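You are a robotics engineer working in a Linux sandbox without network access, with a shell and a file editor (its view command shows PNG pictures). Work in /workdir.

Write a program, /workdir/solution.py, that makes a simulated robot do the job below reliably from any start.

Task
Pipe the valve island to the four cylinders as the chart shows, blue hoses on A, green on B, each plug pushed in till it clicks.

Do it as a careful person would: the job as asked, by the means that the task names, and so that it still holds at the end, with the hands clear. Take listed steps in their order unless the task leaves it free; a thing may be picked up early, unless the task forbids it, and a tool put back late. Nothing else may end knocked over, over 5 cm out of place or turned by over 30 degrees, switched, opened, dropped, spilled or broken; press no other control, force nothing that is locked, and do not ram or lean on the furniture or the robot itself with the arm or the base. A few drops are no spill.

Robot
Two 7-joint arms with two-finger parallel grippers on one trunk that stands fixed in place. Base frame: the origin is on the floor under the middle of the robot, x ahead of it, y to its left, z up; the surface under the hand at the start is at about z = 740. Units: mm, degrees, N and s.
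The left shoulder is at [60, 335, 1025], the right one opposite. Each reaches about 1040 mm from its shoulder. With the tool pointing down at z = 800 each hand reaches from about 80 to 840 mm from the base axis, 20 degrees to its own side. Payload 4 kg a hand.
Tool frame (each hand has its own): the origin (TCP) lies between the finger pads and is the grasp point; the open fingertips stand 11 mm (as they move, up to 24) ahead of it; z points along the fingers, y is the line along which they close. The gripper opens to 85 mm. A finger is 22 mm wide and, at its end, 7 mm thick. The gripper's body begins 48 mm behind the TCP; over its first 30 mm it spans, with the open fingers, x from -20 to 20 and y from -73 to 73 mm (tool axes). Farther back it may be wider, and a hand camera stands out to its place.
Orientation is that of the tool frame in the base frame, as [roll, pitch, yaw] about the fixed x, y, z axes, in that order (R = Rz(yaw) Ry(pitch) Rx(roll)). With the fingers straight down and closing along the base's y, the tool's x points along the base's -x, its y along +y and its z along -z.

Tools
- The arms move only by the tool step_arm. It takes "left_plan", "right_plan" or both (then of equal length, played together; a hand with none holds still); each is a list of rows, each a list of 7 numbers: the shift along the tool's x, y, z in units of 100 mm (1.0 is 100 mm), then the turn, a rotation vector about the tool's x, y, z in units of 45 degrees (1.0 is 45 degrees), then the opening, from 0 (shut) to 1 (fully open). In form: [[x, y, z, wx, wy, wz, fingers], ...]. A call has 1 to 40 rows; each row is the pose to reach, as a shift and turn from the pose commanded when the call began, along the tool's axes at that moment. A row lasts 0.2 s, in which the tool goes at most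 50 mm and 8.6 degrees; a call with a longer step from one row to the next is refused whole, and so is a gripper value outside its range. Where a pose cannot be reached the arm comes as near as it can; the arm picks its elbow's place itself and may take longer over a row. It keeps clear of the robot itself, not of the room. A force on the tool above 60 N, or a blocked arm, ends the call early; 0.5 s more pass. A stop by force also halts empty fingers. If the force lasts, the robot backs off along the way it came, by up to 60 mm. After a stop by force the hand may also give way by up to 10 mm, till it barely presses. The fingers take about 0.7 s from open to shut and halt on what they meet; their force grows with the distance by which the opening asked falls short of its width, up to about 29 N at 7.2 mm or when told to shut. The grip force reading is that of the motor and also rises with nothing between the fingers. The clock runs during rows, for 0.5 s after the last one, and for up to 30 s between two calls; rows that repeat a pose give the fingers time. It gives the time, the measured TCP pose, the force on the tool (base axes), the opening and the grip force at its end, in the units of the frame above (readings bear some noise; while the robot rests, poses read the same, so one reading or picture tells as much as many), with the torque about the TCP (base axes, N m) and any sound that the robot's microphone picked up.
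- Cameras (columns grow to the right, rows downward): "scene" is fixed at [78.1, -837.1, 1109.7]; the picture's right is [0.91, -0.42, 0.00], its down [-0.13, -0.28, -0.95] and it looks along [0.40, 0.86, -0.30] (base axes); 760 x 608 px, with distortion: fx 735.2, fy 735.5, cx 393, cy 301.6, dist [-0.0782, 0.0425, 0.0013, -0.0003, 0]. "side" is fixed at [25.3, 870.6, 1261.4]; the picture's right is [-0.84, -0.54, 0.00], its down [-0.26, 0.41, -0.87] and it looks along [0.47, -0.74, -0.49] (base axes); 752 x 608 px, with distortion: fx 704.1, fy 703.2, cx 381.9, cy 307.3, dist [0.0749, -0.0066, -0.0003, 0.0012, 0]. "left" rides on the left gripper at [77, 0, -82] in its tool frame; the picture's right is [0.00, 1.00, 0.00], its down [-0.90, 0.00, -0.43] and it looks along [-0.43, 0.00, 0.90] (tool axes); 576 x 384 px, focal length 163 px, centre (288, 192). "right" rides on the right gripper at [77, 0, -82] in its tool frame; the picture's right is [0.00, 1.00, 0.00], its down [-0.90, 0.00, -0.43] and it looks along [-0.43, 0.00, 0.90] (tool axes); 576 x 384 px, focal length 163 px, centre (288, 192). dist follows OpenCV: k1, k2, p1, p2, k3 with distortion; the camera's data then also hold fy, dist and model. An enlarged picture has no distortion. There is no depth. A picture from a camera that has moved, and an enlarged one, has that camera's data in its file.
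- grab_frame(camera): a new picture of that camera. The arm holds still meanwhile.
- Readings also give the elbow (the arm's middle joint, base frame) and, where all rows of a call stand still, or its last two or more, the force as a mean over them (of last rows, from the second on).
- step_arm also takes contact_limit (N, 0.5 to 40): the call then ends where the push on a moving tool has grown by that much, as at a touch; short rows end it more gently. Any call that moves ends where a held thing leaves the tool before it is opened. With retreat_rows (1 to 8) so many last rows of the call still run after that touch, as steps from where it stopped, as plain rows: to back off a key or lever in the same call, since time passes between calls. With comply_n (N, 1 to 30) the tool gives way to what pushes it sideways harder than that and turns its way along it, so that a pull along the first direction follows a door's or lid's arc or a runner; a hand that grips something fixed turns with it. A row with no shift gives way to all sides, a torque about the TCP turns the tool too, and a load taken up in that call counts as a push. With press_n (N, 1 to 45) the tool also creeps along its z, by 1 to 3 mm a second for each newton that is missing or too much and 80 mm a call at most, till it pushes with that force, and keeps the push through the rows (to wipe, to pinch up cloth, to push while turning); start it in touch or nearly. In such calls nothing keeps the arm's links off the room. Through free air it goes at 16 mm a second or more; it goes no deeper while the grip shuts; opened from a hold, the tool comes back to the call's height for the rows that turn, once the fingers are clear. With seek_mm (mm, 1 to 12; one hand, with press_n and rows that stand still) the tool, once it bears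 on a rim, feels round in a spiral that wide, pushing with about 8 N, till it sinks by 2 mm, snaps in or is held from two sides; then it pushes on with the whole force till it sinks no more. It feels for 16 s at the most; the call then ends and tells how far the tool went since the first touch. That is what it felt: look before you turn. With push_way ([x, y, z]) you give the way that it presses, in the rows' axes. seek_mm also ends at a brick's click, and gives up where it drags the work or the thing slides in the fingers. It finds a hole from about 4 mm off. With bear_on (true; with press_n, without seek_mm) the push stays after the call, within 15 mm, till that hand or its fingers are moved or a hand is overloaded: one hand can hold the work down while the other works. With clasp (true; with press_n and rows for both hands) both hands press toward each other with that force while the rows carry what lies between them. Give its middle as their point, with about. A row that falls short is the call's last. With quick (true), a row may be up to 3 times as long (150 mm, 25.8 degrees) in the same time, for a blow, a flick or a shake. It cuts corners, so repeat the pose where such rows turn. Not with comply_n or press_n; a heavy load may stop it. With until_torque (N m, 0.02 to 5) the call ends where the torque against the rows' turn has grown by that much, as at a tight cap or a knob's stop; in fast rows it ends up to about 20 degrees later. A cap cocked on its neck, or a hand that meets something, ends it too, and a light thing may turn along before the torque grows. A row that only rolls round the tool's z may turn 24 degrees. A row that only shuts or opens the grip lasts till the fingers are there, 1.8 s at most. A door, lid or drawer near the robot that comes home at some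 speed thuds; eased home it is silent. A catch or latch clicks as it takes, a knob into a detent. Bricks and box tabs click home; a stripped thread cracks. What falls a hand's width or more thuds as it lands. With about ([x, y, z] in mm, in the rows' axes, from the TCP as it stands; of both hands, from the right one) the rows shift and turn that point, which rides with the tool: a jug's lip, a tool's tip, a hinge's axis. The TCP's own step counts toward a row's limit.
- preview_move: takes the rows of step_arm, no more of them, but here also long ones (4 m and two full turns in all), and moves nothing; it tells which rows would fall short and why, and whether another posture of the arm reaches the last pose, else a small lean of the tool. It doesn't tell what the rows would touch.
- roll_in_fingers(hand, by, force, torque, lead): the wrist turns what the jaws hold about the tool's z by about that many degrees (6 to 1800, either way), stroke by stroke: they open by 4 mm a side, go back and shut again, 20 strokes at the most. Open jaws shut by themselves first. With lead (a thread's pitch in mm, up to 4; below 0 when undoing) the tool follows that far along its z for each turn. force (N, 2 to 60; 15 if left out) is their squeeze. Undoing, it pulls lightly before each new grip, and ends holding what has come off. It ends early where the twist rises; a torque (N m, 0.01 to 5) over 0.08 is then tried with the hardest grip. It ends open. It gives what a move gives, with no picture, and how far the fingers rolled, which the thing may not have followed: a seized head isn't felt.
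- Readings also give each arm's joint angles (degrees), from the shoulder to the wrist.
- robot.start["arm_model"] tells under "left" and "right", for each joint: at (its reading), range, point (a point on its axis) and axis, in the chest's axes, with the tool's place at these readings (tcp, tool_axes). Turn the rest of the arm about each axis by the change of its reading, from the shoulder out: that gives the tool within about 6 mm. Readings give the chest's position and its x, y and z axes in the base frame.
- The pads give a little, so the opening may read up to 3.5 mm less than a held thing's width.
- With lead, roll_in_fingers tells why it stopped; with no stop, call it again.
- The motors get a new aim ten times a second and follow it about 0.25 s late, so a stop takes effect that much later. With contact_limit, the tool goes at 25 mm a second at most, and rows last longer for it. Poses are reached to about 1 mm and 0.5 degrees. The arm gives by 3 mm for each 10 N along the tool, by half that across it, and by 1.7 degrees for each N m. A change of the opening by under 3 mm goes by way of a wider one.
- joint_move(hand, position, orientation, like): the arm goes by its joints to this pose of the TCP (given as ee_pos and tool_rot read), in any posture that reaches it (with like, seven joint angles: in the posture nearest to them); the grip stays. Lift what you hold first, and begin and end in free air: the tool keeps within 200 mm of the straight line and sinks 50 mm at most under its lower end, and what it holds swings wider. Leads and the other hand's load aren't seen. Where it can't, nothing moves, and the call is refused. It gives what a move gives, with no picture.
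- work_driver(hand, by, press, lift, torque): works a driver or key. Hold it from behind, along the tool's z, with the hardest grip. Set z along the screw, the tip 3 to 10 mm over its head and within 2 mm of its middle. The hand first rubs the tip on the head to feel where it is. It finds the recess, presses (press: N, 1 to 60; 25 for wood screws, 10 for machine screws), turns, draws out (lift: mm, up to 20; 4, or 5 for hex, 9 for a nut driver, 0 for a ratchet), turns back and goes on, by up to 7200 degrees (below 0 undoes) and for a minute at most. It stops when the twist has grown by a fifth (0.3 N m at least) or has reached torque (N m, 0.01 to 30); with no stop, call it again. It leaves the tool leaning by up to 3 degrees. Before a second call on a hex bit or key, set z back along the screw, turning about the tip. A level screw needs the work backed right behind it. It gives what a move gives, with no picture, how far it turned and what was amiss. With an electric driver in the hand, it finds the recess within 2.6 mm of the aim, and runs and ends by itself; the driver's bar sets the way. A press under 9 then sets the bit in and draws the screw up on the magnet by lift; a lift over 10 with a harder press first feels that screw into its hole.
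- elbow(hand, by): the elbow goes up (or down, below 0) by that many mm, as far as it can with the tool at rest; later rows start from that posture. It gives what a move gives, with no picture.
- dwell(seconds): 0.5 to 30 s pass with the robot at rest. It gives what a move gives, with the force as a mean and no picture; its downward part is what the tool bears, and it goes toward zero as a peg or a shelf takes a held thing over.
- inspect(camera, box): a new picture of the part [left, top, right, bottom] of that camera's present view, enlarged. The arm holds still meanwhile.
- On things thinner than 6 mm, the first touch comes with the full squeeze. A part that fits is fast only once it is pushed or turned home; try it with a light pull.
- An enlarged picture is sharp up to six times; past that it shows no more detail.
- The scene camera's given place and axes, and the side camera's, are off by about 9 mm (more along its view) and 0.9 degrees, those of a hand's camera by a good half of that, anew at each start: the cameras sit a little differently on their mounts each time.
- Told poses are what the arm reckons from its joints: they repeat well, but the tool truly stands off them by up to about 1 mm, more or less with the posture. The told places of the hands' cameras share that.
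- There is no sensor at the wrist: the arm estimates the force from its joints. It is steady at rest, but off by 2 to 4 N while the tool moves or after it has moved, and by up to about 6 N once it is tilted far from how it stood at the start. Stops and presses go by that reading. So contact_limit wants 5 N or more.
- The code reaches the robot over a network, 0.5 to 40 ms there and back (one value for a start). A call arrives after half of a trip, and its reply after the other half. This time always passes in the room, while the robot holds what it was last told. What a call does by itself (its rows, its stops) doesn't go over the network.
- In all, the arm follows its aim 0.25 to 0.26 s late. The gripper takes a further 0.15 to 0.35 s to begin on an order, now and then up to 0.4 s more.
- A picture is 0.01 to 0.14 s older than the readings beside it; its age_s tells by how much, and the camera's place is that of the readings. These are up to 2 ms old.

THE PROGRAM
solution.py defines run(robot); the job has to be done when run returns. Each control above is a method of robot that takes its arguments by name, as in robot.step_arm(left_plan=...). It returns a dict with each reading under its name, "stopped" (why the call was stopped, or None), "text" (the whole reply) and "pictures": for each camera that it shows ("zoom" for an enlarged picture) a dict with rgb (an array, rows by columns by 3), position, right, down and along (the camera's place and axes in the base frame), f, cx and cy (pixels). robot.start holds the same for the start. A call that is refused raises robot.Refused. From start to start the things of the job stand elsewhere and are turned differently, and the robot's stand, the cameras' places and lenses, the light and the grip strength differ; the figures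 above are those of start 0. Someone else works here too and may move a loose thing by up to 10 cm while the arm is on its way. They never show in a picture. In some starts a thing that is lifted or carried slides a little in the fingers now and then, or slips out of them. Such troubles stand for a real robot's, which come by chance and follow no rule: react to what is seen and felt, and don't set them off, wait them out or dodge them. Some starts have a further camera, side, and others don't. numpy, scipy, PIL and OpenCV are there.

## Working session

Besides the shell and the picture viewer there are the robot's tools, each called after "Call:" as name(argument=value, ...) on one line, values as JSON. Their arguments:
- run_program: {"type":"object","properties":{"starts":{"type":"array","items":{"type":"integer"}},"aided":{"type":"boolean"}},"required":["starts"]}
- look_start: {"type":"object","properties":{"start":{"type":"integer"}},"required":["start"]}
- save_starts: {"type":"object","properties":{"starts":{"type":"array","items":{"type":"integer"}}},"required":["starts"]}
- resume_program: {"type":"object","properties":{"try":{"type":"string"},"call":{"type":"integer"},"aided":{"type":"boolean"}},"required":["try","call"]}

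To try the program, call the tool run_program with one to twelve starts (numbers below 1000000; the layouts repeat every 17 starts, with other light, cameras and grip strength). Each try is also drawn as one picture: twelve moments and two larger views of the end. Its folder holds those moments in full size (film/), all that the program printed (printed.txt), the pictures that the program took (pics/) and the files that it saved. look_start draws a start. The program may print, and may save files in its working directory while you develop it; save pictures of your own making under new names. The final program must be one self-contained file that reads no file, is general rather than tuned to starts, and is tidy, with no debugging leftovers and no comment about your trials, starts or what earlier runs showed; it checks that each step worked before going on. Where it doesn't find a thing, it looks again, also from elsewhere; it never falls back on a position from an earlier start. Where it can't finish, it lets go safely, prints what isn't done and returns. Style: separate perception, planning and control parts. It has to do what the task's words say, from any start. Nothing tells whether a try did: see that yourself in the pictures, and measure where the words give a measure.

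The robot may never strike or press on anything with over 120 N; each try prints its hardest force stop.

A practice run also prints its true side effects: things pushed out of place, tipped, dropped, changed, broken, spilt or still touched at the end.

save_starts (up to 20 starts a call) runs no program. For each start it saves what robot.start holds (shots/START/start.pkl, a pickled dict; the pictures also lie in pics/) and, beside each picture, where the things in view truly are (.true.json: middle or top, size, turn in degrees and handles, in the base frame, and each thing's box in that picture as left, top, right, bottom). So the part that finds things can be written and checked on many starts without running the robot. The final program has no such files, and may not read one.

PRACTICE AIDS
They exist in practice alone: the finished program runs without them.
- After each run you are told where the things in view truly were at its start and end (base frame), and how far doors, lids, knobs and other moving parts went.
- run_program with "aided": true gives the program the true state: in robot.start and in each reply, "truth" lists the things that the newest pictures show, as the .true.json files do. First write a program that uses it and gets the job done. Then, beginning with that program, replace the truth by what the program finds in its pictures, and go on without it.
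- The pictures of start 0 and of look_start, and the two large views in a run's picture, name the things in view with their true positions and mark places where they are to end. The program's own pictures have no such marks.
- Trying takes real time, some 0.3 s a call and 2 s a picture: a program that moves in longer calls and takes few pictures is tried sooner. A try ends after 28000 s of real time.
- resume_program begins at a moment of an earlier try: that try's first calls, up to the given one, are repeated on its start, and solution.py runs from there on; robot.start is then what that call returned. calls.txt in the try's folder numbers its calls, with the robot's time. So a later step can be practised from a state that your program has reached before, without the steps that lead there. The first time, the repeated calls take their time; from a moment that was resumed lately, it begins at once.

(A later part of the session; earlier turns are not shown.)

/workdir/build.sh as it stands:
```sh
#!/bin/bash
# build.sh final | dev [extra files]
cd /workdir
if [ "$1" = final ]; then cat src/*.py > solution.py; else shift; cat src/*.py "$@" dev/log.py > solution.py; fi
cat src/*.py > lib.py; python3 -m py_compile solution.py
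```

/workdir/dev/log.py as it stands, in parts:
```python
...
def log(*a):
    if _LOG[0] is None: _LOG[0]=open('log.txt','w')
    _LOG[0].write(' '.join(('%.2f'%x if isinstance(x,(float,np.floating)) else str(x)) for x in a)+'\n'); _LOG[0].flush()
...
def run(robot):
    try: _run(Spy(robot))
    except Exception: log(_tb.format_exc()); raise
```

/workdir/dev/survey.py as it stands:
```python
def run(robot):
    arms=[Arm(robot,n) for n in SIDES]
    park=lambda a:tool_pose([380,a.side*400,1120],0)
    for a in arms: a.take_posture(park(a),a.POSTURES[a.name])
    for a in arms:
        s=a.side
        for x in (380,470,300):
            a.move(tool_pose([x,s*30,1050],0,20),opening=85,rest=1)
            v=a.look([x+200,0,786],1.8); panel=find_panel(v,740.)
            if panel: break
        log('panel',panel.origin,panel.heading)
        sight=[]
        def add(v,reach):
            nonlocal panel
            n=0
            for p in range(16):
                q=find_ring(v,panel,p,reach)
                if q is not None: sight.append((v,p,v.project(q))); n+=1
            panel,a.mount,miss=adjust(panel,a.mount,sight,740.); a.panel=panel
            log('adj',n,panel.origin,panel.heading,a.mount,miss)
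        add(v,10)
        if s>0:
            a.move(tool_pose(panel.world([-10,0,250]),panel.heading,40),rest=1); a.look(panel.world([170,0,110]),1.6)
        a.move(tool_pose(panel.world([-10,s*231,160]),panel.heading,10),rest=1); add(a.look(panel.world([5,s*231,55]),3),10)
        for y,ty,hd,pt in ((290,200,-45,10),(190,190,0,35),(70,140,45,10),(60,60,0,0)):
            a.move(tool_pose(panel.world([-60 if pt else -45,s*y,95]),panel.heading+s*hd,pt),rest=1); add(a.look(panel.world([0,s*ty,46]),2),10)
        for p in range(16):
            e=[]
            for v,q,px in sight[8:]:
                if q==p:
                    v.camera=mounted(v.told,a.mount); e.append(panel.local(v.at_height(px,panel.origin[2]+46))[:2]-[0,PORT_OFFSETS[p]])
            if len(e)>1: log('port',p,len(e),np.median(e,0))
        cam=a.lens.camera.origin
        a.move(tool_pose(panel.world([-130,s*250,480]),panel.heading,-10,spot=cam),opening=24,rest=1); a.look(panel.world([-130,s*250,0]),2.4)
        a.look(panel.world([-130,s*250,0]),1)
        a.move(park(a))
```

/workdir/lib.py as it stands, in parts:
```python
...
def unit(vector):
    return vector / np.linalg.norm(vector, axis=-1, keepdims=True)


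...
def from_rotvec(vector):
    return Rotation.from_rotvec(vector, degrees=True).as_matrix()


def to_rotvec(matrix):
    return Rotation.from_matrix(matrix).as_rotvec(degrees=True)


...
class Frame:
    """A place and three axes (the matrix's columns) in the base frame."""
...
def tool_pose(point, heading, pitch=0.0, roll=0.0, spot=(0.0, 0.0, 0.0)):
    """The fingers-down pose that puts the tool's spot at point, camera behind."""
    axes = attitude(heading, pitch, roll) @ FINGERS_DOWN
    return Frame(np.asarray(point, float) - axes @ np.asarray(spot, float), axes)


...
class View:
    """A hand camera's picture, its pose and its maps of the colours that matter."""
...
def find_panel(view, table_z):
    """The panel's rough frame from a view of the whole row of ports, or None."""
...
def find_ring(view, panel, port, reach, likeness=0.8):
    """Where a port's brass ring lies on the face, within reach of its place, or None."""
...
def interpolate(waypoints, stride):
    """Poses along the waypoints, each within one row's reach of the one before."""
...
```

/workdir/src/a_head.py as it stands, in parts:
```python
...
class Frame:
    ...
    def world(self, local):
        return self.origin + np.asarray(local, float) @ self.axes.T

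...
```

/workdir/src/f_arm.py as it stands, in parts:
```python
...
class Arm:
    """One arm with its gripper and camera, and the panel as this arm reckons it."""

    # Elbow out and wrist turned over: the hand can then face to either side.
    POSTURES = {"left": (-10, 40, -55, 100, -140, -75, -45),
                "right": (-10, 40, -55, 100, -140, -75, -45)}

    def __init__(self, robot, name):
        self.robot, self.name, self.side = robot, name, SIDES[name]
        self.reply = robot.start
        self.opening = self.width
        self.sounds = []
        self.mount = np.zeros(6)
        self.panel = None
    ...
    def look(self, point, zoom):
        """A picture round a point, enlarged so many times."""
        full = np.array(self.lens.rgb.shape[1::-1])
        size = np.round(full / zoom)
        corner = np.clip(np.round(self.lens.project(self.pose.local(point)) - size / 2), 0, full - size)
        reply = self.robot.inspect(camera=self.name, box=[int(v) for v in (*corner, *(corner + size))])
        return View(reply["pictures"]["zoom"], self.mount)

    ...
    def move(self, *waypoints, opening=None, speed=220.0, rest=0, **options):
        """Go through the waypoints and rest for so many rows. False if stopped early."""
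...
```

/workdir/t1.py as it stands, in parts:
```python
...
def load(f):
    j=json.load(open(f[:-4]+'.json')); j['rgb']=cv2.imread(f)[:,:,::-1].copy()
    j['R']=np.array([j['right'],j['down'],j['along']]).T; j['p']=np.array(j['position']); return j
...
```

Call:
run_program(starts=[2,6,7], aided=true)

```text
start 2: the program crashed; ended at 27 s after 6 calls; force stops 0; side effects: none; picture: runs/005_start2/film.png
truly, at the start (base frame, mm): blue air hose middle [450.0, 245.0, 743.0]; blue hose plug middle [420.0, 429.0, 747.0], turned 6.0 degrees; blue hose plug middle [456.0, 58.0, 747.0], turned 6.0 degrees; green air hose middle [408.0, 125.0, 743.0]; green hose plug middle [396.0, 311.0, 747.0], turned 0.0 degrees; green hose plug middle [395.0, -62.0, 747.0], turned 0.0 degrees; blue air hose middle [616.0, 267.0, 743.0]; blue hose plug middle [596.0, 453.0, 747.0], turned 0.0 degrees; blue hose plug middle [626.0, 79.0, 747.0], turned 7.0 degrees; green air hose middle [603.0, 229.0, 745.0]; green hose plug middle [669.0, 405.0, 747.0], turned -34.0 degrees; green hose plug middle [571.0, 45.0, 747.0], turned 6.0 degrees; blue air hose middle [426.0, -137.0, 745.0]; blue hose plug middle [385.0, 46.0, 747.0], turned 11.0 degrees; blue hose plug middle [448.0, -323.0, 747.0], turned 12.0 degrees; green air hose middle [495.0, -259.0, 743.0]
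truly, at the end (base frame, mm): blue air hose middle [450.0, 245.0, 743.0]; blue hose plug middle [420.0, 429.0, 747.0], turned 6.0 degrees; blue hose plug middle [456.0, 58.0, 747.0], turned 6.0 degrees; green air hose middle [408.0, 125.0, 743.0]; green hose plug middle [396.0, 311.0, 747.0], turned 0.0 degrees; green hose plug middle [395.0, -62.0, 747.0], turned 0.0 degrees; blue air hose middle [616.0, 267.0, 743.0]; blue hose plug middle [596.0, 453.0, 747.0], turned 0.0 degrees; blue hose plug middle [626.0, 79.0, 747.0], turned 7.0 degrees; green air hose middle [603.0, 229.0, 745.0]; green hose plug middle [669.0, 405.0, 747.0], turned -34.0 degrees; green hose plug middle [571.0, 45.0, 747.0], turned 6.0 degrees; blue air hose middle [426.0, -137.0, 745.0]; blue hose plug middle [385.0, 46.0, 747.0], turned 11.0 degrees; blue hose plug middle [448.0, -323.0, 747.0], turned 12.0 degrees; green air hose middle [495.0, -259.0, 743.0]
unpy>", line 88, in _run_code
  File "solution.py", line 437, in run
    try: _run(Spy(robot))
         ~~~~^^^^^^^^^^^^
  File "solution.py", line 386, in run
    add(v,10)
    ~~~^^^^^^
  File "solution.py", line 384, in add
    panel,a.mount,miss=adjust(panel,a.mount,sight,740.); a.panel=panel
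                       ~~~~~~^^^^^^^^^^^^^^^^^^^^^^^^^^
  File "solution.py", line 265, in adjust
    x = least_squares(residuals, np.r_[panel.origin, panel.heading, mount], loss="soft_l1", f_scale=2.0).x
        ~~~~~~~~~~~~~^^^^^^^^^^^^^^^^^^^^^^^^^^^^^^^^^^^^^^^^^^^^^^^^^^^^^^^^^^^^^^^^^^^^^^^^^^^^^^^^^^^
    return func(*args, **kwargs)
    vector_fun = VectorFunction(
        fun_wrapped,
    ...<6 lines>...
        workers=workers
    )
    self._update_fun()
    ~~~~~~~~~~~~~~~~^^
    self.f = self.fun_wrapped(xp_copy(self.x))
             ~~~~~~~~~~~~~~~~^^^^^^^^^^^^^^^^^
    return np.atleast_1d(self.fun(x))
                         ~~~~~~~~^^^
    return self.f(x, *self.args, **self.kwargs)
           ~~~~~~^^^^^^^^^^^^^^^^^^^^^^^^^^^^^^
  File "solution.py", line 263, in residuals
    return np.concatenate([misses(x) / 0.7, x[4:7] / 0.6, x[7:] / 5.0, [(x[2] - table_z) / 0.5]])
                           ~~~~~~^^^
  File "solution.py", line 260, in misses
    return np.concatenate(found)
           ~~~~~~~~~~~~~~^^^^^^^
ValueError: need at least one array to concatenate

start 6: the program crashed; ended at 25 s after 6 calls; force stops 0; side effects: none; picture: runs/005_start6/film.png
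truly, at the start (base frame, mm): blue air hose middle [284.0, 124.0, 743.0]; blue hose plug middle [270.0, 311.0, 747.0], turned 1.0 degrees; blue hose plug middle [274.0, -62.0, 747.0], turned 1.0 degrees; green air hose middle [342.0, 132.0, 743.0]; green hose plug middle [312.0, 316.0, 747.0], turned 6.0 degrees; green hose plug middle [348.0, -55.0, 747.0], turned 6.0 degrees; blue air hose middle [396.0, 123.0, 743.0]; blue hose plug middle [384.0, 310.0, 747.0], turned 0.0 degrees; blue hose plug middle [384.0, -63.0, 747.0], turned 0.0 degrees; green air hose middle [461.0, 115.0, 743.0]; green hose plug middle [443.0, 301.0, 747.0], turned 2.0 degrees; green hose plug middle [454.0, -72.0, 747.0], turned 2.0 degrees; blue air hose middle [309.0, -368.0, 745.0]; blue hose plug middle [361.0, -190.0, 747.0], turned -34.0 degrees; blue hose plug middle [283.0, -555.0, 747.0], turned -1.0 degrees; green air hose middle [305.0, -309.0, 745.0]
truly, at the end (base frame, mm): blue air hose middle [284.0, 124.0, 743.0]; blue hose plug middle [270.0, 311.0, 747.0], turned 1.0 degrees; blue hose plug middle [274.0, -62.0, 747.0], turned 1.0 degrees; green air hose middle [342.0, 132.0, 743.0]; green hose plug middle [312.0, 316.0, 747.0], turned 6.0 degrees; green hose plug middle [348.0, -55.0, 747.0], turned 6.0 degrees; blue air hose middle [396.0, 123.0, 743.0]; blue hose plug middle [384.0, 310.0, 747.0], turned 0.0 degrees; blue hose plug middle [384.0, -63.0, 747.0], turned 0.0 degrees; green air hose middle [461.0, 115.0, 743.0]; green hose plug middle [443.0, 301.0, 747.0], turned 2.0 degrees; green hose plug middle [454.0, -72.0, 747.0], turned 2.0 degrees; blue air hose middle [309.0, -368.0, 745.0]; blue hose plug middle [361.0, -190.0, 747.0], turned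 -34.0 degrees; blue hose plug middle [283.0, -555.0, 747.0], turned -1.0 degrees; green air hose middle [305.0, -309.0, 745.0]
unpy>", line 88, in _run_code
  File "solution.py", line 437, in run
    try: _run(Spy(robot))
         ~~~~^^^^^^^^^^^^
  File "solution.py", line 386, in run
    add(v,10)
    ~~~^^^^^^
  File "solution.py", line 384, in add
    panel,a.mount,miss=adjust(panel,a.mount,sight,740.); a.panel=panel
                       ~~~~~~^^^^^^^^^^^^^^^^^^^^^^^^^^
  File "solution.py", line 265, in adjust
    x = least_squares(residuals, np.r_[panel.origin, panel.heading, mount], loss="soft_l1", f_scale=2.0).x
        ~~~~~~~~~~~~~^^^^^^^^^^^^^^^^^^^^^^^^^^^^^^^^^^^^^^^^^^^^^^^^^^^^^^^^^^^^^^^^^^^^^^^^^^^^^^^^^^^
    return func(*args, **kwargs)
    vector_fun = VectorFunction(
        fun_wrapped,
    ...<6 lines>...
        workers=workers
    )
    self._update_fun()
    ~~~~~~~~~~~~~~~~^^
    self.f = self.fun_wrapped(xp_copy(self.x))
             ~~~~~~~~~~~~~~~~^^^^^^^^^^^^^^^^^
    return np.atleast_1d(self.fun(x))
                         ~~~~~~~~^^^
    return self.f(x, *self.args, **self.kwargs)
           ~~~~~~^^^^^^^^^^^^^^^^^^^^^^^^^^^^^^
  File "solution.py", line 263, in residuals
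    return np.concatenate([misses(x) / 0.7, x[4:7] / 0.6, x[7:] / 5.0, [(x[2] - table_z) / 0.5]])
                           ~~~~~~^^^
  File "solution.py", line 260, in misses
    return np.concatenate(found)
           ~~~~~~~~~~~~~~^^^^^^^
ValueError: need at least one array to concatenate

start 7: the program crashed; ended at 26 s after 6 calls; force stops 0; side effects: none; picture: runs/005_start7/film.png
truly, at the start (base frame, mm): blue air hose middle [539.0, 340.0, 743.0]; blue hose plug middle [535.0, 526.0, 747.0], turned -2.0 degrees; blue hose plug middle [519.0, 154.0, 747.0], turned -2.0 degrees; green air hose middle [505.0, 278.0, 743.0]; green hose plug middle [509.0, 464.0, 747.0], turned -5.0 degrees; green hose plug middle [477.0, 93.0, 747.0], turned -5.0 degrees; blue air hose middle [589.0, 249.0, 743.0]; blue hose plug middle [568.0, 435.0, 747.0], turned 3.0 degrees; blue hose plug middle [587.0, 62.0, 747.0], turned 3.0 degrees; green air hose middle [656.0, 301.0, 743.0]; green hose plug middle [652.0, 488.0, 747.0], turned -2.0 degrees; green hose plug middle [636.0, 115.0, 747.0], turned -2.0 degrees; blue air hose middle [504.0, -219.0, 743.0]; blue hose plug middle [488.0, -33.0, 747.0], turned 1.0 degrees; blue hose plug middle [496.0, -406.0, 747.0], turned 1.0 degrees; green air hose middle [595.0, -262.0, 743.0]
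truly, at the end (base frame, mm): blue air hose middle [539.0, 340.0, 743.0]; blue hose plug middle [535.0, 526.0, 747.0], turned -2.0 degrees; blue hose plug middle [519.0, 154.0, 747.0], turned -2.0 degrees; green air hose middle [505.0, 278.0, 743.0]; green hose plug middle [509.0, 464.0, 747.0], turned -5.0 degrees; green hose plug middle [477.0, 93.0, 747.0], turned -5.0 degrees; blue air hose middle [589.0, 249.0, 743.0]; blue hose plug middle [568.0, 435.0, 747.0], turned 3.0 degrees; blue hose plug middle [587.0, 62.0, 747.0], turned 3.0 degrees; green air hose middle [656.0, 301.0, 743.0]; green hose plug middle [652.0, 488.0, 747.0], turned -2.0 degrees; green hose plug middle [636.0, 115.0, 747.0], turned -2.0 degrees; blue air hose middle [504.0, -219.0, 743.0]; blue hose plug middle [488.0, -33.0, 747.0], turned 1.0 degrees; blue hose plug middle [496.0, -406.0, 747.0], turned 1.0 degrees; green air hose middle [595.0, -262.0, 743.0]
unpy>", line 88, in _run_code
  File "solution.py", line 437, in run
    try: _run(Spy(robot))
         ~~~~^^^^^^^^^^^^
  File "solution.py", line 386, in run
    add(v,10)
    ~~~^^^^^^
  File "solution.py", line 384, in add
    panel,a.mount,miss=adjust(panel,a.mount,sight,740.); a.panel=panel
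                       ~~~~~~^^^^^^^^^^^^^^^^^^^^^^^^^^
  File "solution.py", line 265, in adjust
    x = least_squares(residuals, np.r_[panel.origin, panel.heading, mount], loss="soft_l1", f_scale=2.0).x
        ~~~~~~~~~~~~~^^^^^^^^^^^^^^^^^^^^^^^^^^^^^^^^^^^^^^^^^^^^^^^^^^^^^^^^^^^^^^^^^^^^^^^^^^^^^^^^^^^
    return func(*args, **kwargs)
    vector_fun = VectorFunction(
        fun_wrapped,
    ...<6 lines>...
        workers=workers
    )
    self._update_fun()
    ~~~~~~~~~~~~~~~~^^
    self.f = self.fun_wrapped(xp_copy(self.x))
             ~~~~~~~~~~~~~~~~^^^^^^^^^^^^^^^^^
    return np.atleast_1d(self.fun(x))
                         ~~~~~~~~^^^
    return self.f(x, *self.args, **self.kwargs)
           ~~~~~~^^^^^^^^^^^^^^^^^^^^^^^^^^^^^^
  File "solution.py", line 263, in residuals
    return np.concatenate([misses(x) / 0.7, x[4:7] / 0.6, x[7:] / 5.0, [(x[2] - table_z) / 0.5]])
                           ~~~~~~^^^
  File "solution.py", line 260, in misses
    return np.concatenate(found)
           ~~~~~~~~~~~~~~^^^^^^^
ValueError: need at least one array to concatenate
```

```bash
cd /workdir; ls runs runs/*start2; cat runs/*start2/log.txt | cut -c1-170
```

```text
runs:
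002_start0
003_start0
004_start0
005_start2
005_start6
005_start7

runs/005_start2:
calls.txt
film
film.png
log.txt
pics
printed.txt
solution.py
views.pkl
  #3 joint l t13/7 [ 379.5  399.9 1120. ] [-180    0  180] F [-1.2  1.   0.8] g 85.10 j [ -68    6  -61   90 -174  -88    6]  
  #4 joint r t24/13 [ 380.1 -400.5 1119.9] [180   0 180] F [-0.6 -0.4 -0.3] g 85.10 j [ -66    6  -58   90 -175  -87    7]  
  #5 step_ l t27/15 [ 381.5   29.8 1050.1] [-180   20 -180] F [ 0.3 -0.6  0.5] g 85.10 j [ -92  -14 -133   98 -175  -58  -46]  
  #6 look run
panel [636.5 -12.9 740. ] 0.37
Traceback (most recent call last):
  File "solution.py", line 437, in run
    try: _run(Spy(robot))
         ~~~~^^^^^^^^^^^^
  File "solution.py", line 386, in run
    add(v,10)
    ~~~^^^^^^
  File "solution.py", line 384, in add
    panel,a.mount,miss=adjust(panel,a.mount,sight,740.); a.panel=panel
                       ~~~~~~^^^^^^^^^^^^^^^^^^^^^^^^^^
  File "solution.py", line 265, in adjust
    x = least_squares(residuals, np.r_[panel.origin, panel.heading, mount], loss="soft_l1", f_scale=2.0).x
        ~~~~~~~~~~~~~^^^^^^^^^^^^^^^^^^^^^^^^^^^^^^^^^^^^^^^^^^^^^^^^^^^^^^^^^^^^^^^^^^^^^^^^^^^^^^^^^^^
  File "solution.py", line 263, in residuals
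    return np.concatenate([misses(x) / 0.7, x[4:7] / 0.6, x[7:] / 5.0, [(x[2] - table_z) / 0.5]])
                           ~~~~~~^^^
  File "solution.py", line 260, in misses
    return np.concatenate(found)
           ~~~~~~~~~~~~~~^^^^^^^
ValueError: need at least one array to concatenate
```

```bash
cd /workdir; cat > off.py <<'E'
import pickle,glob,sys,time
from lib import *
import lib
np.set_printoptions(precision=1,suppress=True,linewidth=220)
def records(d):
    f=open(d+'/views.pkl','rb'); out=[]
    while True:
        try: out.append(pickle.load(f))
        except EOFError: return out
def view(r,mount=None):
    pic=dict(r['pic']); pic['rgb']=cv2.imdecode(np.frombuffer(pic['rgb'],np.uint8),1)[:,:,::-1]
    v=View(pic,r['mount'] if mount is None else mount); v.r=r; v.panel=Frame(*r['panel']) if r['panel'] else None; v.pose=Frame(*r['pose']); return v
def tile(ims,cols,out='tmp/a.png',w=None):
    if w: ims=[cv2.resize(i,(w,int(i.shape[0]*w/i.shape[1])),interpolation=cv2.INTER_AREA) for i in ims]
    H=max(i.shape[0] for i in ims);W=max(i.shape[1] for i in ims)
    ims=[np.pad(i if i.ndim==3 else np.dstack([i]*3),((0,H-i.shape[0]),(0,W-i.shape[1]),(0,0))) for i in ims]
    ims+=[ims[0]*0]*(-len(ims)%cols)
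    cv2.imwrite(out,np.vstack([np.hstack(ims[i:i+cols]) for i in range(0,len(ims),cols)])[:,:,::-1])
def txt(im,s,p=(4,16)):
    im=np.ascontiguousarray(im); cv2.putText(im,str(s),tuple(int(x) for x in p),0,0.55,(255,0,0),1,cv2.LINE_AA); return im
E
cat > t2.py <<'E'
from off import *
ims=[]
for d in sorted(glob.glob('runs/005*')):
    v=view(records(d)[0]); p=find_panel(v,740.)
    print(p.origin,p.heading,[sum(find_ring(v,p,k,10,l) is not None for k in range(16)) for l in (.4,.5,.6,.7,.8)])
    ims.append(v.rgb)
tile(ims,3)
st=pickle.load(open('shots/0/start.pkl','rb'))
def fk(m,q):
    R=np.eye(3);t=np.zeros(3);pts=[]
    for a,p,ax,qq in zip(m['at'],m['point'],m['axis'],q):
        r=from_rotvec(unit(np.array(ax))*(qq-a)); p=np.array(p); pts.append(R@p+t); t=t+R@(p-r@p); R=R@r
    return R@m['tcp']+t+[0,0,1024.8],R@np.array(m['tool_axes']).T,np.array(pts)+[0,0,1024.8]
def ik(m,pose,q0,w):
    def res(q):
        p,R,_=fk(m,q); return np.r_[p-pose.origin,to_rotvec(R.T@pose.axes)*5,(q-q0)*w]
    return least_squares(res,q0).x
m=st['arm_model']['left']
for j5 in (-150,-135,-120):
    print('j5',j5)
    w=np.array([1,1,1,1,300,1,1])*.001
    home=tool_pose([480,250,1120],0); q0=ik(m,home,np.array([-10,40,-55,100,j5,-75,-45.]),w); print(q0,fk(m,q0)[2][3])
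    for P in ([300,-60,765],[620,-60,765],[250,150,765],[660,150,765],[280,520,765],[660,520,765],[380,450,1120]):
        q=q0
        for pose in interpolate([home,tool_pose(P,0)],60): q=ik(m,pose,q,.01)
        print('  ',P,q,fk(m,q)[2][3])
E
python3 t2.py
```

```text
[636.1 -12.7 740. ] 0.3266517884225806 [10, 0, 0, 0, 0]
[ 485.8 -107.   740. ] -0.3351383480161872 [14, 14, 14, 4, 0]
[676.5  41.3 740. ] 0.4732027547556044 [10, 0, 0, 0, 0]
j5 -150
[ -30.4   31.   -74.6   73.  -150.   -96.9  -37.9] [ 237.2  445.5 1388.8]
   [300, -60, 765] [  29.6   53.3  -47.   102.8 -128.2  -48.2 -102.4] [ 354.6  171.4 1280.2]
   [620, -60, 765] [  21.2   75.2  -51.7   42.2 -129.   -77.6  -53.8] [ 441.1  190.8 1137. ]
   [250, 150, 765] [  12.9   39.2  -41.7  139.8 -108.4  -26.3 -117.2] [ 317.6  278.  1353.6]
   [660, 150, 765] [  -3.7   69.8  -53.3   62.1 -127.   -70.5  -45. ] [ 451.9  363.3 1174.7]
   [280, 520, 765] [ -81.    49.7  -58.8  134.3 -106.   -42.7  -34.6] [ 101.5  644.7 1301.3]
   [660, 520, 765] [ -38.5   71.3  -56.5   61.1 -124.   -72.4  -11.6] [ 365.6  583.5 1164.7]
   [380, 450, 1120] [ -81.2   29.7  -97.7   87.5 -150.4  -96.   -14.3] [  78.7  532.3 1393.6]
j5 -135
[ -31.2   43.   -96.    73.  -135.  -106.3  -51.2] [ 295.2  486.9 1336.8]
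   [300, -60, 765] [  22.2   63.4  -64.4  102.6 -113.7  -61.7 -112.6] [ 409.3  197.1 1218.5]
   [620, -60, 765] [  18.8   80.2  -69.2   42.  -112.1  -83.8  -57.8] [ 454.7  206.  1102.5]
   [250, 150, 765] [  -1.3   56.5  -69.1  139.4  -99.7  -52.2 -128.4] [ 407.3  347.2 1262.1]
   [660, 150, 765] [  -7.4   77.7  -72.1   61.9 -109.5  -80.5  -50.9] [ 465.2  392.5 1120.2]
   [280, 520, 765] [-88.4  77.6 -88.3 134.1 -97.9 -80.2 -44.9] [  60.2  739.7 1121.8]
   [660, 520, 765] [ -41.9   80.3  -77.4   61.  -104.6  -83.9  -17.2] [ 361.2  614.  1101.7]
   [380, 450, 1120] [ -70.1   48.7 -117.9   87.7 -134.2 -112.2  -37.4] [ 152.5  628.9 1306.6]
j5 -120
[ -25.5   56.  -115.9   73.2 -120.  -120.6  -64.1] [ 365.6  492.2 1264.9]
   [300, -60, 765] [  18.3   78.8  -84.   102.5  -99.7  -81.9 -119.5] [ 454.3  211.2 1112.7]
   [620, -60, 765] [ 18.   86.5 -89.2  42.  -92.9 -92.1 -59.9] [ 462.8  211.7 1056.8]
   [250, 150, 765] [  -4.2   77.3  -89.1  139.3  -97.7  -79.8 -134.2] [ 467.1  372.  1123.9]
   [660, 150, 765] [ -8.2  87.7 -92.8  61.8 -90.7 -93.6 -53.7] [ 474.1  402.2 1048.4]
   [280, 520, 765] [ -81.9  103.4 -112.8  134.3  -96.2 -115.5  -51.1] [103.7 738.7 933.3]
   [660, 520, 765] [-41.7  90.6 -99.   61.  -85.1 -97.5 -18.9] [ 365.6  619.7 1026.9]
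   [380, 450, 1120] [ -56.8   62.3 -134.9   88.  -125.2 -129.8  -55.9] [ 249.3  649.  1224.2]
```

View /workdir/tmp/a.png

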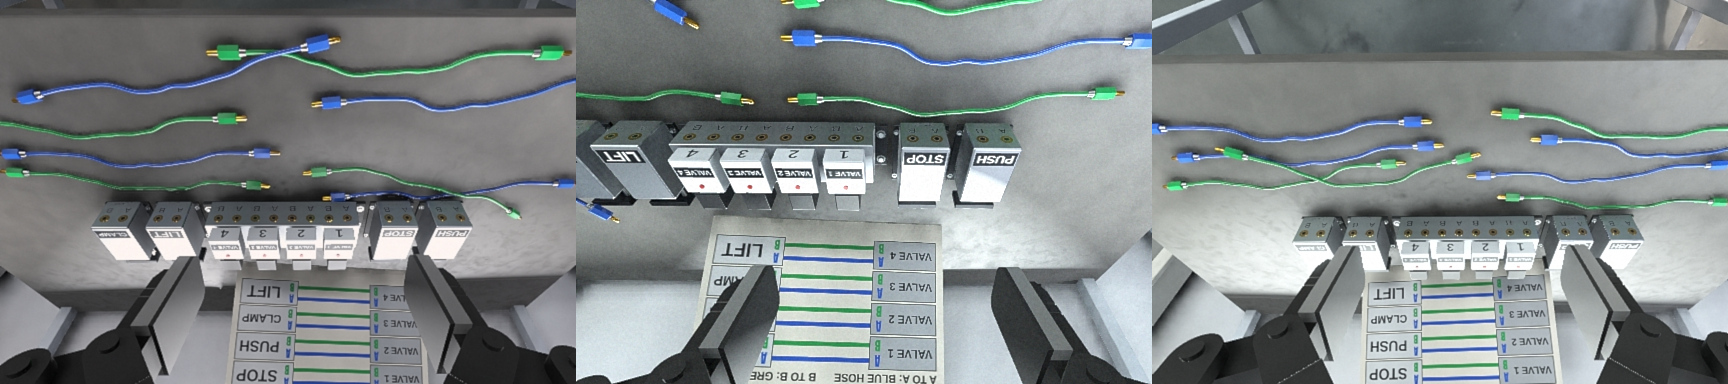

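```bash
cd /workdir; python3 - <<'E'
import re
s=open('src/f_arm.py').read()
s=s.replace('''    POSTURES = {"left": (-10, 40, -55, 100, -140, -75, -45),
                "right": (-10, 40, -55, 100, -140, -75, -45)}''','''    POSTURE = (-65, 35, -100, 85, -146, -101, -30)''')
open('src/f_arm.py','w').write(s)
s=open('dev/survey.py').read()
s=s.replace("a.POSTURES[a.name]","a.POSTURE")
s=s.replace("""        add(v,10)
        if s>0:
            a.move(tool_pose(panel.world([-10,0,250]),panel.heading,40),rest=1); a.look(panel.world([170,0,110]),1.6)
        a.move(tool_pose(panel.world([-10,s*231,160]),panel.heading,10),rest=1); add(a.look(panel.world([5,s*231,55]),3),10)
        for y,ty,hd,pt in ((290,200,-45,10),(190,190,0,35),(70,140,45,10),(60,60,0,0)):
            a.move(tool_pose(panel.world([-60 if pt else -45,s*y,95]),panel.heading+s*hd,pt),rest=1); add(a.look(panel.world([0,s*ty,46]),2),10)
""","""        if s>0:
            a.move(tool_pose(panel.world([-10,0,270]),panel.heading,40),rest=1); a.look(panel.world([170,0,110]),1.6)
        for x,y,z,ty,hd,pt in ((-80,120,130,120,0,30),(-45,60,95,60,0,0),(-60,70,95,140,45,10),(-60,290,95,200,-45,10)):
            a.move(tool_pose(panel.world([x,s*y,z]),panel.heading+s*hd,pt),rest=1); add(a.look(panel.world([0,s*ty,46]),2.2),14)
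        a.move(tool_pose(panel.world([-10,s*231,160]),panel.heading,10),rest=1); add(a.look(panel.world([5,s*231,55]),3),10)
""").replace("sight[8:]","sight")
open('dev/survey.py','w').write(s)
s=open('dev/log.py').read()
s=s.replace("log(_tb.format_exc()); raise","log(_tb.format_exc()); print('DEV CRASH',_tb.format_exc()[-300:])")
open('dev/log.py','w').write(s)
E
./build.sh dev dev/survey.py
```

```text
(no output)
```

Call:
run_program(starts=[6], aided=true)

```text
start 6: the program ran to its end; ended at 64 s after 38 calls; force stops 0; side effects: none; picture: runs/006_start6/film.png
truly, at the start (base frame, mm): blue air hose middle [284.0, 124.0, 743.0]; blue hose plug middle [270.0, 311.0, 747.0], turned 1.0 degrees; blue hose plug middle [274.0, -62.0, 747.0], turned 1.0 degrees; green air hose middle [342.0, 132.0, 743.0]; green hose plug middle [312.0, 316.0, 747.0], turned 6.0 degrees; green hose plug middle [348.0, -55.0, 747.0], turned 6.0 degrees; blue air hose middle [396.0, 123.0, 743.0]; blue hose plug middle [384.0, 310.0, 747.0], turned 0.0 degrees; blue hose plug middle [384.0, -63.0, 747.0], turned 0.0 degrees; green air hose middle [461.0, 115.0, 743.0]; green hose plug middle [443.0, 301.0, 747.0], turned 2.0 degrees; green hose plug middle [454.0, -72.0, 747.0], turned 2.0 degrees; blue air hose middle [309.0, -368.0, 745.0]; blue hose plug middle [361.0, -190.0, 747.0], turned -34.0 degrees; blue hose plug middle [283.0, -555.0, 747.0], turned -1.0 degrees; green air hose middle [305.0, -309.0, 745.0]
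truly, at the end (base frame, mm): blue air hose middle [284.0, 124.0, 743.0]; blue hose plug middle [270.0, 311.0, 747.0], turned 1.0 degrees; blue hose plug middle [274.0, -62.0, 747.0], turned 1.0 degrees; green air hose middle [342.0, 132.0, 743.0]; green hose plug middle [312.0, 316.0, 747.0], turned 6.0 degrees; green hose plug middle [348.0, -55.0, 747.0], turned 6.0 degrees; blue air hose middle [396.0, 123.0, 743.0]; blue hose plug middle [384.0, 310.0, 747.0], turned 0.0 degrees; blue hose plug middle [384.0, -63.0, 747.0], turned 0.0 degrees; green air hose middle [461.0, 115.0, 743.0]; green hose plug middle [443.0, 301.0, 747.0], turned 2.0 degrees; green hose plug middle [454.0, -72.0, 747.0], turned 2.0 degrees; blue air hose middle [309.0, -368.0, 745.0]; blue hose plug middle [361.0, -190.0, 747.0], turned -34.0 degrees; blue hose plug middle [283.0, -555.0, 747.0], turned -1.0 degrees; green air hose middle [305.0, -309.0, 745.0]
```

```bash
cd /workdir; cat runs/006*/log.txt | grep -v look | cut -c1-150; python3 -c "
from off import *
tile([view(r).rgb for r in records(glob.glob('runs/006*')[0])][1:],4,w=440)"
```

```text
  #3 joint l t15/9 [ 379.7  400.  1119.9] [-180    0 -180] F [-0.8  0.4 -0.6] g 85.10 j [ -75   33 -105   90 -148  -98  -28]  
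  #4 joint r t26/16 [ 380.6 -399.5 1119.9] [-180    0 -180] F [ 0.1 -2.   0.8] g 85.10 j [ -74   33 -105   90 -148  -98  -28]  
  #5 step_ l t29/18 [ 379.    30.2 1048.9] [180  20 180] F [-1.6  1.9 -1.8] g 85.10 j [   3   24  -72   97 -136  -73  -84]  
panel [ 485. -110.  740.] -0.34
  #7 step_ l t31/20 [ 475.9 -109.7 1010.9] [-180   40  180] F [-1.5 -0.9 -2.6] g 85.10 j [  34   40  -51   86 -106  -75 -103]  
  #9 step_ l t33/22 [405.3  10.9 869.5] [180  30 180] F [-1.7 -0.1 -1.1] g 85.10 j [  23   39  -52  117 -101  -58 -124]  
adj 8 [ 484.9 -110.6  740. ] -0.23 [ 0.1 -0.1 -0.2 -0.  -1.1  0.8] 0.04
  #11 step_ l t35/24 [440.8 -51.  834.6] [180   0 180] F [ 0.1  0.4 -0.4] g 85.10 j [  15   59  -62   82 -126  -71  -83]  
adj 6 [ 485.7 -108.8  739.9] -0.26 [-0.3  0.2 -0.1  0.  -2.2  1.3] 0.12
  #13 step_ l t37/25 [426.  -38.4 835.8] [-180   10 -135] F [-1.7  0.7 -0.8] g 85.10 j [  25   52  -48   87 -129  -67 -132]  
adj 8 [ 485.4 -110.4  739.9] -0.19 [-0.4  0.1 -0.1 -1.3 -2.8  1.2] 0.10
  #15 step_ l t40/27 [426.  179.9 834.6] [-180   10  135] F [-0.1 -0.5 -1.2] g 85.10 j [ -28   52  -75  121 -112  -52  -39]  
adj 6 [ 485.3 -110.4  739.9] -0.03 [-0.5  0.1 -0.3 -1.1 -3.5  0.9] 0.09
  #17 step_ l t42/30 [475.6 120.5 899.5] [-180   10 -180] F [-1.5  0.5 -0.5] g 85.10 j [ -11   42  -66  104 -126  -60  -76]  
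adj 4 [ 485.5 -110.4  740. ] 0.03 [-0.5  0.1 -0.4 -1.4 -3.5  1. ] 0.10
port 0 3 [0.1 0.3]
port 1 4 [-0.  -0.1]
port 2 4 [ 0. -0.]
port 3 5 [-0.  0.]
port 4 4 [-0.   0.1]
port 5 4 [-0.1  0.1]
port 6 3 [ 0.  -0.1]
port 7 3 [-0. -0.]
  #19 step_ l t44/31 [ 415.7  140.2 1126.8] [180 -10 180] F [-0.6  0.3  0.4] g 23.70 j [ -13   36  -78   68 -152 -107  -57]  
  #22 step_ l t47/34 [ 380.5  400.1 1120.1] [180   0 180] F [-0.6 -0.6 -1.5] g 23.70 j [ -73   34 -106   89 -147 -100  -30]  
  #23 step_ r t49/35 [ 378.9  -29.7 1051.4] [ 180   20 -180] F [ 0.6 -1.  -0.9] g 85.10 j [   3   23  -72   97 -137  -73  -84]  
panel [ 492.4 -106.3  740. ] 0.22
  #25 step_ r t52/37 [ 412.  -227.1  869.2] [180  30 180] F [ 1.1  0.1 -1.6] g 85.10 j [ -16   26  -56  143  -80  -37 -125]  
adj 8 [ 494.2 -112.9  740. ] 1.41 [-0.2 -0.5 -0.9  0.   4.1 -2.7] 0.36
  #27 step_ r t54/39 [ 451.3 -173.4  835.1] [-180    0 -178] F [-1.5 -1.3 -0.1] g 85.10 j [ -16   49  -63  107 -128  -59  -68]  
adj 6 [ 487.6 -113.3  739.9] -0.54 [  0.   -1.    0.    0.   -0.7 -11.7] 0.88
  #29 step_ r t56/41 [ 427.4 -183.   835. ] [180  10 134] F [ 0.2 -0.3 -0.8] g 85.10 j [  -4   37  -48  116 -128  -49 -122]  
adj 7 [ 484.6 -112.1  739.4] 0.25 [  0.9  -1.1   0.2   2.1   0.8 -12.7] 1.03
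  #31 step_ r t59/43 [ 425.7 -403.   833.4] [-180   10 -135] F [ 0.5 -0.5  1.1] g 85.10 j [ -67   63  -87  121 -111  -64   -6]  
adj 8 [ 485.7 -112.6  738.5] 0.05 [  2.6  -1.4   0.    2.8   6.7 -12.5] 1.17
  #33 step_ r t61/45 [ 476.5 -343.   899.6] [-180   10 -180] F [ 0.8 -0.3 -0.8] g 85.10 j [ -51   46  -81  114 -121  -61  -54]  
adj 2 [ 486.1 -112.5  738.7] -0.13 [  2.6  -1.5   0.1   3.5   6.7 -12.5] 1.09
port 8 4 [-0.8 -1. ]
port 9 4 [-1.2 -0.3]
port 10 3 [-2.5  0.1]
port 11 4 [-1.2 -0.6]
port 12 5 [-0.6 -0.5]
port 13 4 [-1.9 -0.1]
port 14 3 [ 0.4 -0.1]
  #35 step_ r t63/47 [ 415.2 -362.3 1127.1] [180 -10 180] F [-1.9 -1.   0.7] g 23.70 j [ -50   37  -91   76 -148 -110  -34]  
  #38 step_ r t64/49 [ 380.  -400.7 1120.5] [-180    0 -180] F [ 0.   0.9 -0.4] g 23.70 j [ -73   35 -107   90 -146 -100  -30]  
```

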